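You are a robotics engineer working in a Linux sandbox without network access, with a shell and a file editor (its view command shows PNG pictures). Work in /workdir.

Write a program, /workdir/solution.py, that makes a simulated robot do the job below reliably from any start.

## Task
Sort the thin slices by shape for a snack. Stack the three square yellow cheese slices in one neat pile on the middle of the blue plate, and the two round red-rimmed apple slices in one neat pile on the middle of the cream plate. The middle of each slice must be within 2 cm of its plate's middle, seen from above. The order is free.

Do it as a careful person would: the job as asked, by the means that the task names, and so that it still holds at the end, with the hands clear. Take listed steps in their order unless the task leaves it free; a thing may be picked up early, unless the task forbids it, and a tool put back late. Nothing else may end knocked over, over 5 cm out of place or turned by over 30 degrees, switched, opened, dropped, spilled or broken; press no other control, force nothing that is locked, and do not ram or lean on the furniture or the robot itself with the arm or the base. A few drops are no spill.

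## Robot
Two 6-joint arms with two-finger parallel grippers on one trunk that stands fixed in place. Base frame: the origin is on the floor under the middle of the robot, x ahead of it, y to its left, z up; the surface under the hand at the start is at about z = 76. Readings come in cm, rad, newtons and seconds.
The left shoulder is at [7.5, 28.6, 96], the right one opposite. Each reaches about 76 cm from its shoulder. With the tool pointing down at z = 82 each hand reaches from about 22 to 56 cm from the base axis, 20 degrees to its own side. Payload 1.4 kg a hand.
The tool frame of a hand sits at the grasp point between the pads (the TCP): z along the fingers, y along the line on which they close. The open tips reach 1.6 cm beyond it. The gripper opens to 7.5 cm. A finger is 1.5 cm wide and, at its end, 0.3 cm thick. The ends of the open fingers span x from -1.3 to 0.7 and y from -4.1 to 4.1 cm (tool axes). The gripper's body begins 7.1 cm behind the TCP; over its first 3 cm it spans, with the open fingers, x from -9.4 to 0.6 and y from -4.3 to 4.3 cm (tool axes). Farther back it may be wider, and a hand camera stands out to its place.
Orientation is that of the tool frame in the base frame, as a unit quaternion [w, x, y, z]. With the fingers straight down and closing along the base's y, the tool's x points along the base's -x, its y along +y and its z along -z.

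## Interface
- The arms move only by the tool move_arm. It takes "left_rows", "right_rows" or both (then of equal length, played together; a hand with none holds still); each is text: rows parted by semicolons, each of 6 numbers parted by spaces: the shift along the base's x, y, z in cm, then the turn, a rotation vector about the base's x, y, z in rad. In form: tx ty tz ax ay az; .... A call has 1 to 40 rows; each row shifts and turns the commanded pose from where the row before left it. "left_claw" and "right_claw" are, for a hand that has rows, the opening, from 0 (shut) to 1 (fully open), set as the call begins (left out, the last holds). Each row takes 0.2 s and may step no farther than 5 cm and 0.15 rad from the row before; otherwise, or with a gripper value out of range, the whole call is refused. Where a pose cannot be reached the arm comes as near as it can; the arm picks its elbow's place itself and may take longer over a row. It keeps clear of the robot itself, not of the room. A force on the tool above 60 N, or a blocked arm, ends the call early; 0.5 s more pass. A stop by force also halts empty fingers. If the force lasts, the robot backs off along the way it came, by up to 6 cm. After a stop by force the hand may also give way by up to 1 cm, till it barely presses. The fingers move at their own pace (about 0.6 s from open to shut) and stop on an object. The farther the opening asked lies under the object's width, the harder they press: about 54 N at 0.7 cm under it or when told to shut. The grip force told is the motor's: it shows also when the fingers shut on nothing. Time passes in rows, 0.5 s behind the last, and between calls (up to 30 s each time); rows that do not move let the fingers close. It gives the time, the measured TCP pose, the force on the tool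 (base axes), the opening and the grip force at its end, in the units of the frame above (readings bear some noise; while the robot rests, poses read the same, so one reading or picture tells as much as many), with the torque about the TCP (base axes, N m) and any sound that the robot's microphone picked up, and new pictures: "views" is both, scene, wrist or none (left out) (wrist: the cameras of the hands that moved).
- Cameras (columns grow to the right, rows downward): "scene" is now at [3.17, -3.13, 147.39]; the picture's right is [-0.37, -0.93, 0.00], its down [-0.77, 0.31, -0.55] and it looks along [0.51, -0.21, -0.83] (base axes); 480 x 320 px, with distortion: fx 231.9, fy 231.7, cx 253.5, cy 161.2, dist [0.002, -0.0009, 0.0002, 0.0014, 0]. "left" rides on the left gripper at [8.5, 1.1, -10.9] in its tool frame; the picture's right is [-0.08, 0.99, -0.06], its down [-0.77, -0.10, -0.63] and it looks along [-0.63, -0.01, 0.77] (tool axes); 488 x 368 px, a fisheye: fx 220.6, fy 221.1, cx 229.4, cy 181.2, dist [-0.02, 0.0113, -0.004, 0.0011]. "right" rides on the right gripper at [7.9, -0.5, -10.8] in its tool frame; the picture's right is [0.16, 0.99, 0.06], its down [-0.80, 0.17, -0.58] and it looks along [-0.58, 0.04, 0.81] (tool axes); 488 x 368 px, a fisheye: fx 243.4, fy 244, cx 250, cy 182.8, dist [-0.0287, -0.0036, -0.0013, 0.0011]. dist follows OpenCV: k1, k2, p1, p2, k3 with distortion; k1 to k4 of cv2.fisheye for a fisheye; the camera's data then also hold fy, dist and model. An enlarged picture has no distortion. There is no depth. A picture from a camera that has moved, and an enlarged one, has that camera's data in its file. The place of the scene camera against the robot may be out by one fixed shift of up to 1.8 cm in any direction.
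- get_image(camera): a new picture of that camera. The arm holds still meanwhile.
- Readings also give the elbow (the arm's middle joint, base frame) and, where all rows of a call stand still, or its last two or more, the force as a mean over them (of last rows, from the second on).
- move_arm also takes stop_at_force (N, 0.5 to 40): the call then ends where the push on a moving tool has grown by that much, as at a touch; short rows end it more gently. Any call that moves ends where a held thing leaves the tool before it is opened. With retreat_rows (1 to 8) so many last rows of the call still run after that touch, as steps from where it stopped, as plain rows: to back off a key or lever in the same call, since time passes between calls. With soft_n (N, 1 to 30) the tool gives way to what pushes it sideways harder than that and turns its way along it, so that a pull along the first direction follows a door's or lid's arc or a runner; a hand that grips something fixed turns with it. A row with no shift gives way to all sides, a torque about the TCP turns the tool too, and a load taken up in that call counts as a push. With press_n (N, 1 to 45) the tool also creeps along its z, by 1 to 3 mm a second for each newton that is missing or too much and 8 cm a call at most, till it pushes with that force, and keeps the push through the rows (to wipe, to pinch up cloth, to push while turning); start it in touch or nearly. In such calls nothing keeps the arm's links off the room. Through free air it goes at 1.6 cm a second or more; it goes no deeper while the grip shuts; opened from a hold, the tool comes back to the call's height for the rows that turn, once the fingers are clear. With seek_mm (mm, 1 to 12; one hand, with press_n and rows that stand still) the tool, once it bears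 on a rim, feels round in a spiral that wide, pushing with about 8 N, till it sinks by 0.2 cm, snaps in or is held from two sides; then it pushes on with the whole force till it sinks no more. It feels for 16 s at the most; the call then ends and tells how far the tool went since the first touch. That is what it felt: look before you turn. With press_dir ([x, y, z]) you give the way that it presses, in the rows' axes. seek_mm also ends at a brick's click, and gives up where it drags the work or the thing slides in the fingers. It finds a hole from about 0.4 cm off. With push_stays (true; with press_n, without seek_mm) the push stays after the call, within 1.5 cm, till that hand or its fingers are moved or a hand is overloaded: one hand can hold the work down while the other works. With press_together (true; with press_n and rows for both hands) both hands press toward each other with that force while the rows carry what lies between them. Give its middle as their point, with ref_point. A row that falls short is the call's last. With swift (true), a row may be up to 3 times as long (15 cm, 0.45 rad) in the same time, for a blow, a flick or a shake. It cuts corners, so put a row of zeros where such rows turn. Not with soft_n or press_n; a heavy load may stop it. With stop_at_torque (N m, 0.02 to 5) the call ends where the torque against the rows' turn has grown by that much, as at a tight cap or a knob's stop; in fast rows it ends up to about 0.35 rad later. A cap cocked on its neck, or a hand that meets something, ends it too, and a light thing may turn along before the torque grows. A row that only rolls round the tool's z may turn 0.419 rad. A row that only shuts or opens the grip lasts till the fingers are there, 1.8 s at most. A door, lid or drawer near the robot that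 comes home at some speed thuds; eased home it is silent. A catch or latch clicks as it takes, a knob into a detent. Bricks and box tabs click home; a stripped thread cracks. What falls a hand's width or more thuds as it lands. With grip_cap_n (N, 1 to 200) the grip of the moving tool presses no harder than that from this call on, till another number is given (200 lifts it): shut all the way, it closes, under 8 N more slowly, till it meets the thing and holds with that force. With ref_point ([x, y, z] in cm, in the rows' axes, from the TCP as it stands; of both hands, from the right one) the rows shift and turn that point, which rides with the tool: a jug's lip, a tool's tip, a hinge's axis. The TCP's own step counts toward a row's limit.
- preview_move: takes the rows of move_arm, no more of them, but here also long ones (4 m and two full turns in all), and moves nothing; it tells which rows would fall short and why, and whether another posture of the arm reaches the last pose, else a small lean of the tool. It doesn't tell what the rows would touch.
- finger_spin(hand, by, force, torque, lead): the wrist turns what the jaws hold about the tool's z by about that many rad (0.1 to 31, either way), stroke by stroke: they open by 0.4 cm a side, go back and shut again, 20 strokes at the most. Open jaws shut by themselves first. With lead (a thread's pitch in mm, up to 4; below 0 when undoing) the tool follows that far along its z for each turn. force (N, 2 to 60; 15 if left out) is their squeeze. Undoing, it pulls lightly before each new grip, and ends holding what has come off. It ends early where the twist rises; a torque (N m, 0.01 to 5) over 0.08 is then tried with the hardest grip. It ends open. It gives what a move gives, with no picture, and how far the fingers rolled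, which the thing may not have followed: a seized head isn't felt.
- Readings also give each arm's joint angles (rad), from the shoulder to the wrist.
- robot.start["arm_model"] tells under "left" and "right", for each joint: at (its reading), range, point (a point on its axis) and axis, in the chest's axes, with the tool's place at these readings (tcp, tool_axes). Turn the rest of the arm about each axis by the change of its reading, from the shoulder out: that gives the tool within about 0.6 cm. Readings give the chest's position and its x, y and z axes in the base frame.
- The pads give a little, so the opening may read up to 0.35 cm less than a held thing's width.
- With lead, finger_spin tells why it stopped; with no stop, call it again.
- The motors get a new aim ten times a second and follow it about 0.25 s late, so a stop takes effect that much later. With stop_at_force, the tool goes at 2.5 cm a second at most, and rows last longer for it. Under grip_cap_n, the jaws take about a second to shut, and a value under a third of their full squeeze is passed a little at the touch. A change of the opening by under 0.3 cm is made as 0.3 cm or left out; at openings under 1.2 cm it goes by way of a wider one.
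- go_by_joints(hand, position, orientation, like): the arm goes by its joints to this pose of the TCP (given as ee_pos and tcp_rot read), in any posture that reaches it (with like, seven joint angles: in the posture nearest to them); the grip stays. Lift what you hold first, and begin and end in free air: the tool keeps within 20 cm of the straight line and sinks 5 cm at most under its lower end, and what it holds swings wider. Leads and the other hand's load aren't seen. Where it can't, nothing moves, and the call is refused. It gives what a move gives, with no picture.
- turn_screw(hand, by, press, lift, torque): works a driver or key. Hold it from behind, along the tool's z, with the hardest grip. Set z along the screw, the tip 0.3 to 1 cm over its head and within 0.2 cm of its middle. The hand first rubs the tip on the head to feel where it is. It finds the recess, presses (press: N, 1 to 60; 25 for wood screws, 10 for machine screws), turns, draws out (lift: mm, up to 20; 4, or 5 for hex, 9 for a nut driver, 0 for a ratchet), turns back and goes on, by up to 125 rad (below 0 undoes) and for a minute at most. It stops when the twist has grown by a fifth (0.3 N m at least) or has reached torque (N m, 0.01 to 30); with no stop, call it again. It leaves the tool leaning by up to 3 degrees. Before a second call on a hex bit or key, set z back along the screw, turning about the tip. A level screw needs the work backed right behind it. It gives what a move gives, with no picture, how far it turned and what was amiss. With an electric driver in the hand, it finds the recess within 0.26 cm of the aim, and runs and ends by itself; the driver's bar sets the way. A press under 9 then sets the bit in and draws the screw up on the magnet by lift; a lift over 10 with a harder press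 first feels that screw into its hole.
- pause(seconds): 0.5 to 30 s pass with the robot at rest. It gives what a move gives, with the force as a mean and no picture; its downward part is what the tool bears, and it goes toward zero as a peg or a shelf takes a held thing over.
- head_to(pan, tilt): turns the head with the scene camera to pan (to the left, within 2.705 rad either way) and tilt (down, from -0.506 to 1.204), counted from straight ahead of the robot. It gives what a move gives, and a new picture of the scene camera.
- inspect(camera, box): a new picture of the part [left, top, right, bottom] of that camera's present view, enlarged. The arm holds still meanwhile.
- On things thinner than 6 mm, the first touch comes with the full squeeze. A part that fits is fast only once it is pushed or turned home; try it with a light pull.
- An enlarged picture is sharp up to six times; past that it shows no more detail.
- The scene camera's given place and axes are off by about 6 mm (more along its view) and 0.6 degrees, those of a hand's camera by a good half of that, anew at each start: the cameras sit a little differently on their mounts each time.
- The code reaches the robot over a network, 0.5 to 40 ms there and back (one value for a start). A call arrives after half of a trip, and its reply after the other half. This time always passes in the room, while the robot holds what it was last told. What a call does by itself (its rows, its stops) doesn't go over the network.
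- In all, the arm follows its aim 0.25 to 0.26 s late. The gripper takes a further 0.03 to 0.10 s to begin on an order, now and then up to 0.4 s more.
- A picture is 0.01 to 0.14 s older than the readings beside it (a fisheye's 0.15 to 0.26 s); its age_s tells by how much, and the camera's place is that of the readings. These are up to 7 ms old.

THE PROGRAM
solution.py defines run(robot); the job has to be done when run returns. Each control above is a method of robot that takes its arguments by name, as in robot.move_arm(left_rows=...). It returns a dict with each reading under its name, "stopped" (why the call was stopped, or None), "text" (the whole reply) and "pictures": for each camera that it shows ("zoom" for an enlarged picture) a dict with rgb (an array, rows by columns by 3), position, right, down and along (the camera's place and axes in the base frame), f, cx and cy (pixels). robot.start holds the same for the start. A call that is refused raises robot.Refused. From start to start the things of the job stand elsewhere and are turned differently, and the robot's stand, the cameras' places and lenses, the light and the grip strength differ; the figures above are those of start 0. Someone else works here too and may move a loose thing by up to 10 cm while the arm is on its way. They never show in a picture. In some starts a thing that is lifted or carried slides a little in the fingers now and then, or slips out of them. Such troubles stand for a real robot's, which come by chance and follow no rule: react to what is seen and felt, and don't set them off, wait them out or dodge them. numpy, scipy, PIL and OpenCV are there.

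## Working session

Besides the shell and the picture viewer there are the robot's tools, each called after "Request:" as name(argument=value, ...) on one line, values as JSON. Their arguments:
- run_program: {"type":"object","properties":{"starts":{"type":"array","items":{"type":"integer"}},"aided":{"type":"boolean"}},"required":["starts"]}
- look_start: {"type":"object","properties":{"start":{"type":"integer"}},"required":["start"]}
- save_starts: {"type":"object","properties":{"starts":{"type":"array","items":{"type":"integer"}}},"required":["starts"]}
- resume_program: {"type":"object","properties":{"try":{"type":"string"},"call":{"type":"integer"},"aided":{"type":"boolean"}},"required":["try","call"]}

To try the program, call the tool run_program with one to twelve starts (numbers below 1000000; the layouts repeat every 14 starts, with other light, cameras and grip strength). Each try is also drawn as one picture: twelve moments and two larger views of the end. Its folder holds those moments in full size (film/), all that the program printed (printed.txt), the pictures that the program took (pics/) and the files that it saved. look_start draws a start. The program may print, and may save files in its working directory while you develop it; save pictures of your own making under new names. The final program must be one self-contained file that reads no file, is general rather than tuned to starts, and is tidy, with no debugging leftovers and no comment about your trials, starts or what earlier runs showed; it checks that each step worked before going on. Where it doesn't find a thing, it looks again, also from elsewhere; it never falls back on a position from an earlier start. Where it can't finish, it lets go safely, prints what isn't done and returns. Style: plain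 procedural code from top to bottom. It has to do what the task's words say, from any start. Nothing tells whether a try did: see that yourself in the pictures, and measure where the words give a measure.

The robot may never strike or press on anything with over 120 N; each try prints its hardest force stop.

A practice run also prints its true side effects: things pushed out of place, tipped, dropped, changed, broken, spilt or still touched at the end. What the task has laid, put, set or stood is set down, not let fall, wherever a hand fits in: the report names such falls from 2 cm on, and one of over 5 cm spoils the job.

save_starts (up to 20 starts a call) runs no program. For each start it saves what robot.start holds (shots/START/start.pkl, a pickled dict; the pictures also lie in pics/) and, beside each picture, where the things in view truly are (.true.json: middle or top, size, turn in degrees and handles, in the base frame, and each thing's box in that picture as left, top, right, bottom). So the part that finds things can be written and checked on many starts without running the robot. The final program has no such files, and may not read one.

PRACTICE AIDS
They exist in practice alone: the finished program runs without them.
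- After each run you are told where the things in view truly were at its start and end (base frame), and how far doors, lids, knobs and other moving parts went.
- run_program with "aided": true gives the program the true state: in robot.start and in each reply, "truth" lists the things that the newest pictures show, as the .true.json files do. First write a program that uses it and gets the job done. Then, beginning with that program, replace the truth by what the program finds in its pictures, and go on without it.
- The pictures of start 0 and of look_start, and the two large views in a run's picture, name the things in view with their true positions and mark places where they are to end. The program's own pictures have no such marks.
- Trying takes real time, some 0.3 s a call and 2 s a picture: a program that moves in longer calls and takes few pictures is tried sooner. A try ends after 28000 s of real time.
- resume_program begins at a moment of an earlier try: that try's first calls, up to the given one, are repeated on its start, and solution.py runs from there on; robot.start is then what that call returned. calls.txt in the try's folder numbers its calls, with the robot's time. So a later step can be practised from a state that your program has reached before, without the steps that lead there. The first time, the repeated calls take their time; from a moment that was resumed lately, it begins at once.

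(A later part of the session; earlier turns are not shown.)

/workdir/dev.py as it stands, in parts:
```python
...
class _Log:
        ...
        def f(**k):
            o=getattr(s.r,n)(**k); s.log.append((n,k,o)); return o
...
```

```bash
cd /workdir; python -c "
from lib import *
F=pickle.load(open('feat.pkl','rb'))
def pr(name,v): 
    v=np.array(v); print('%-40s n=%4d'%(name,len(v)),np.percentile(v,[0,1,10,50,90,99,100]) if len(v) else '')
for k in('blue','cream'):
  for lab in('blue','cream','none','cheese','apple'):
    G=[f for f in F if f['kind']==k and f['lab']==lab and f['support']>.5 and f['seen']>.45]
    if not G: continue
    print(k,lab)
    for n,fn in (('support',lambda f:f['support']),('blue-2y',lambda f:f['blue']-2*f['yellow']),('yellow',lambda f:f['yellow']),('blue',lambda f:f['blue']),('bright',lambda f:f['bright']),('rg',lambda f:f['rg'])): pr('   '+n,[fn(f) for f in G])
for k in('cheese','apple'):
  for lab in('cheese','apple','none','blue','cream'):
    G=[f for f in F if f['kind']==k and f['lab']==lab and f['support']>.7 and f['seen']>.45]
    if not G: continue
    print(k,lab)
    for n in ('support','rim','yellow','bright','uneven','rg'): pr('   '+n,[f[n] for f in G])
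"; tail -30 runs/008_start9/calls.txt | cut -c1-250 | head -5; ls runs/008_start9
```

```text
blue blue
   support                               n= 154 [0.53 0.54 0.66 0.94 1.   1.   1.  ]
   blue-2y                               n= 154 [-0.2  -0.17  0.87  1.37  1.78  2.02  2.08]
   yellow                                n= 154 [-0.55 -0.51 -0.43 -0.3  -0.16  0.15  0.16]
   blue                                  n= 154 [0.12 0.14 0.52 0.76 0.94 1.05 1.1 ]
   bright                                n= 154 [-0.48 -0.36 -0.2   0.08  0.35  0.47  0.51]
   rg                                    n= 154 [-0.34 -0.33 -0.25 -0.14 -0.04  0.13  0.16]
blue cream
   support                               n= 140 [0.55 0.57 0.71 0.89 1.   1.   1.  ]
   blue-2y                               n= 140 [-0.71 -0.65 -0.49 -0.3  -0.09  0.12  0.15]
   yellow                                n= 140 [0.03 0.05 0.14 0.23 0.31 0.39 0.41]
   blue                                  n= 140 [-0.01  0.01  0.06  0.16  0.27  0.36  0.39]
   bright                                n= 140 [-0.58 -0.3   0.49  0.71  0.86  0.99  1.02]
   rg                                    n= 140 [-0.05 -0.05  0.    0.08  0.15  0.21  0.23]
blue none
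   support                               n=  39 [0.51 0.51 0.51 0.54 0.62 0.69 0.72]
   blue-2y                               n=  39 [-0.63 -0.53 -0.28 -0.06  0.15  0.59  0.72]
   yellow                                n=  39 [-0.27 -0.18  0.03  0.11  0.21  0.3   0.32]
   blue                                  n=  39 [0.01 0.01 0.05 0.18 0.31 0.4  0.4 ]
   bright                                n=  39 [-0.79 -0.77 -0.68 -0.45 -0.19  0.05  0.06]
   rg                                    n=  39 [-0.19 -0.14 -0.03  0.04  0.15  0.2   0.2 ]
cream blue
   support                               n=  95 [0.53 0.55 0.69 0.95 1.   1.   1.  ]
   blue-2y                               n=  95 [0.43 0.64 0.99 1.39 1.79 2.04 2.09]
   yellow                                n=  95 [-0.55 -0.52 -0.43 -0.31 -0.19 -0.1  -0.05]
   blue                                  n=  95 [0.23 0.43 0.59 0.77 0.95 1.06 1.1 ]
   bright                                n=  95 [-0.24 -0.15 -0.06  0.14  0.42  0.49  0.51]
   rg                                    n=  95 [-0.34 -0.33 -0.26 -0.16 -0.06 -0.02  0.04]
cream cream
   support                               n= 158 [0.52 0.54 0.72 0.91 1.   1.   1.  ]
   blue-2y                               n= 158 [-0.71 -0.7  -0.52 -0.31 -0.1   0.08  0.15]
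   yellow                                n= 158 [0.03 0.07 0.15 0.22 0.31 0.37 0.41]
   blue                                  n= 158 [-0.06  0.    0.04  0.13  0.25  0.33  0.39]
   bright                                n= 158 [0.02 0.06 0.5  0.73 0.87 1.   1.02]
   rg                                    n= 158 [-0.05 -0.05  0.01  0.08  0.15  0.21  0.23]
cream none
   support                               n=  25 [0.51 0.51 0.51 0.54 0.57 0.64 0.65]
   blue-2y                               n=  25 [-1.08 -1.06 -0.89 -0.62 -0.18  0.07  0.13]
   yellow                                n=  25 [0.03 0.04 0.11 0.31 0.44 0.56 0.58]
   blue                                  n=  25 [-0.2  -0.18 -0.06 -0.01  0.08  0.19  0.19]
   bright                                n=  25 [0.   0.01 0.06 0.16 0.41 0.52 0.54]
   rg                                    n=  25 [0.01 0.01 0.04 0.14 0.23 0.28 0.28]
cheese cheese
   support                               n= 466 [0.72 0.75 0.92 1.   1.   1.   1.  ]
   rim                                   n= 466 [-0.05 -0.01  0.01  0.05  0.11  0.18  0.2 ]
   yellow                                n= 466 [0.32 0.36 0.44 0.53 0.65 0.76 0.79]
   bright                                n= 466 [0.26 0.36 0.47 0.63 0.81 0.92 1.01]
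   uneven                                n= 466 [0.01 0.01 0.02 0.04 0.07 0.49 1.09]
   rg                                    n= 466 [-0.01 -0.    0.05  0.12  0.19  0.26  0.28]
cheese apple
   support                               n=  69 [0.7  0.7  0.7  0.73 0.78 0.82 0.83]
   rim                                   n=  69 [0.02 0.03 0.07 0.11 0.16 0.21 0.21]
   yellow                                n=  69 [0.2  0.21 0.26 0.34 0.44 0.49 0.5 ]
   bright                                n=  69 [0.33 0.38 0.49 0.6  0.71 0.76 0.76]
   uneven                                n=  69 [0.04 0.04 0.05 0.08 0.11 0.15 0.18]
   rg                                    n=  69 [0.01 0.03 0.07 0.13 0.23 0.29 0.3 ]
cheese none
   support                               n=  30 [0.7  0.7  0.7  0.76 0.81 0.89 0.92]
   rim                                   n=  30 [-0.05 -0.04 -0.02  0.01  0.04  0.06  0.07]
   yellow                                n=  30 [0.03 0.05 0.13 0.2  0.36 0.53 0.59]
   bright                                n=  30 [0.   0.02 0.14 0.4  0.83 0.92 0.92]
   uneven                                n=  30 [0.03 0.04 0.06 0.12 0.39 0.89 0.92]
   rg                                    n=  30 [0.02 0.02 0.03 0.1  0.19 0.23 0.25]
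apple cheese
   support                               n= 122 [0.7  0.7  0.7  0.75 0.8  0.88 0.91]
   rim                                   n= 122 [-0.01 -0.    0.01  0.03  0.06  0.1   0.1 ]
   yellow                                n= 122 [0.33 0.36 0.41 0.52 0.64 0.69 0.71]
   bright                                n= 122 [0.27 0.31 0.37 0.47 0.57 0.65 0.73]
   uneven                                n= 122 [0.02 0.02 0.03 0.04 0.06 0.17 0.94]
   rg                                    n= 122 [-0.01  0.    0.05  0.12  0.19  0.24  0.28]
apple apple
   support                               n= 345 [0.78 0.91 0.98 1.   1.   1.   1.  ]
   rim                                   n= 345 [0.06 0.07 0.11 0.23 0.4  0.52 0.61]
   yellow                                n= 345 [0.17 0.21 0.27 0.35 0.44 0.53 0.58]
   bright                                n= 345 [0.47 0.54 0.63 0.8  0.98 1.12 1.16]
   uneven                                n= 345 [0.01 0.01 0.02 0.03 0.05 0.09 0.15]
   rg                                    n= 345 [-0.04 -0.02  0.04  0.11  0.19  0.25  0.27]
apple none
   support                               n=   7 [0.7  0.7  0.71 0.73 0.78 0.81 0.81]
   rim                                   n=   7 [0.   0.   0.   0.01 0.01 0.01 0.01]
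   yellow                                n=   7 [0.08 0.08 0.09 0.25 0.39 0.48 0.49]
   bright                                n=   7 [0.09 0.09 0.09 0.15 0.64 0.64 0.64]
   uneven                                n=   7 [0.08 0.08 0.09 0.12 0.17 0.17 0.17]
   rg                                    n=   7 [-0.01 -0.01  0.01  0.06  0.18  0.19  0.19]
169 223.1 s move_arm
170 224.4 s move_arm
171 225.9 s move_arm
172 226.8 s move_arm
173 228.2 s move_arm
calls.txt
film
film.png
log.pkl
pics
printed.txt
solution.py
```

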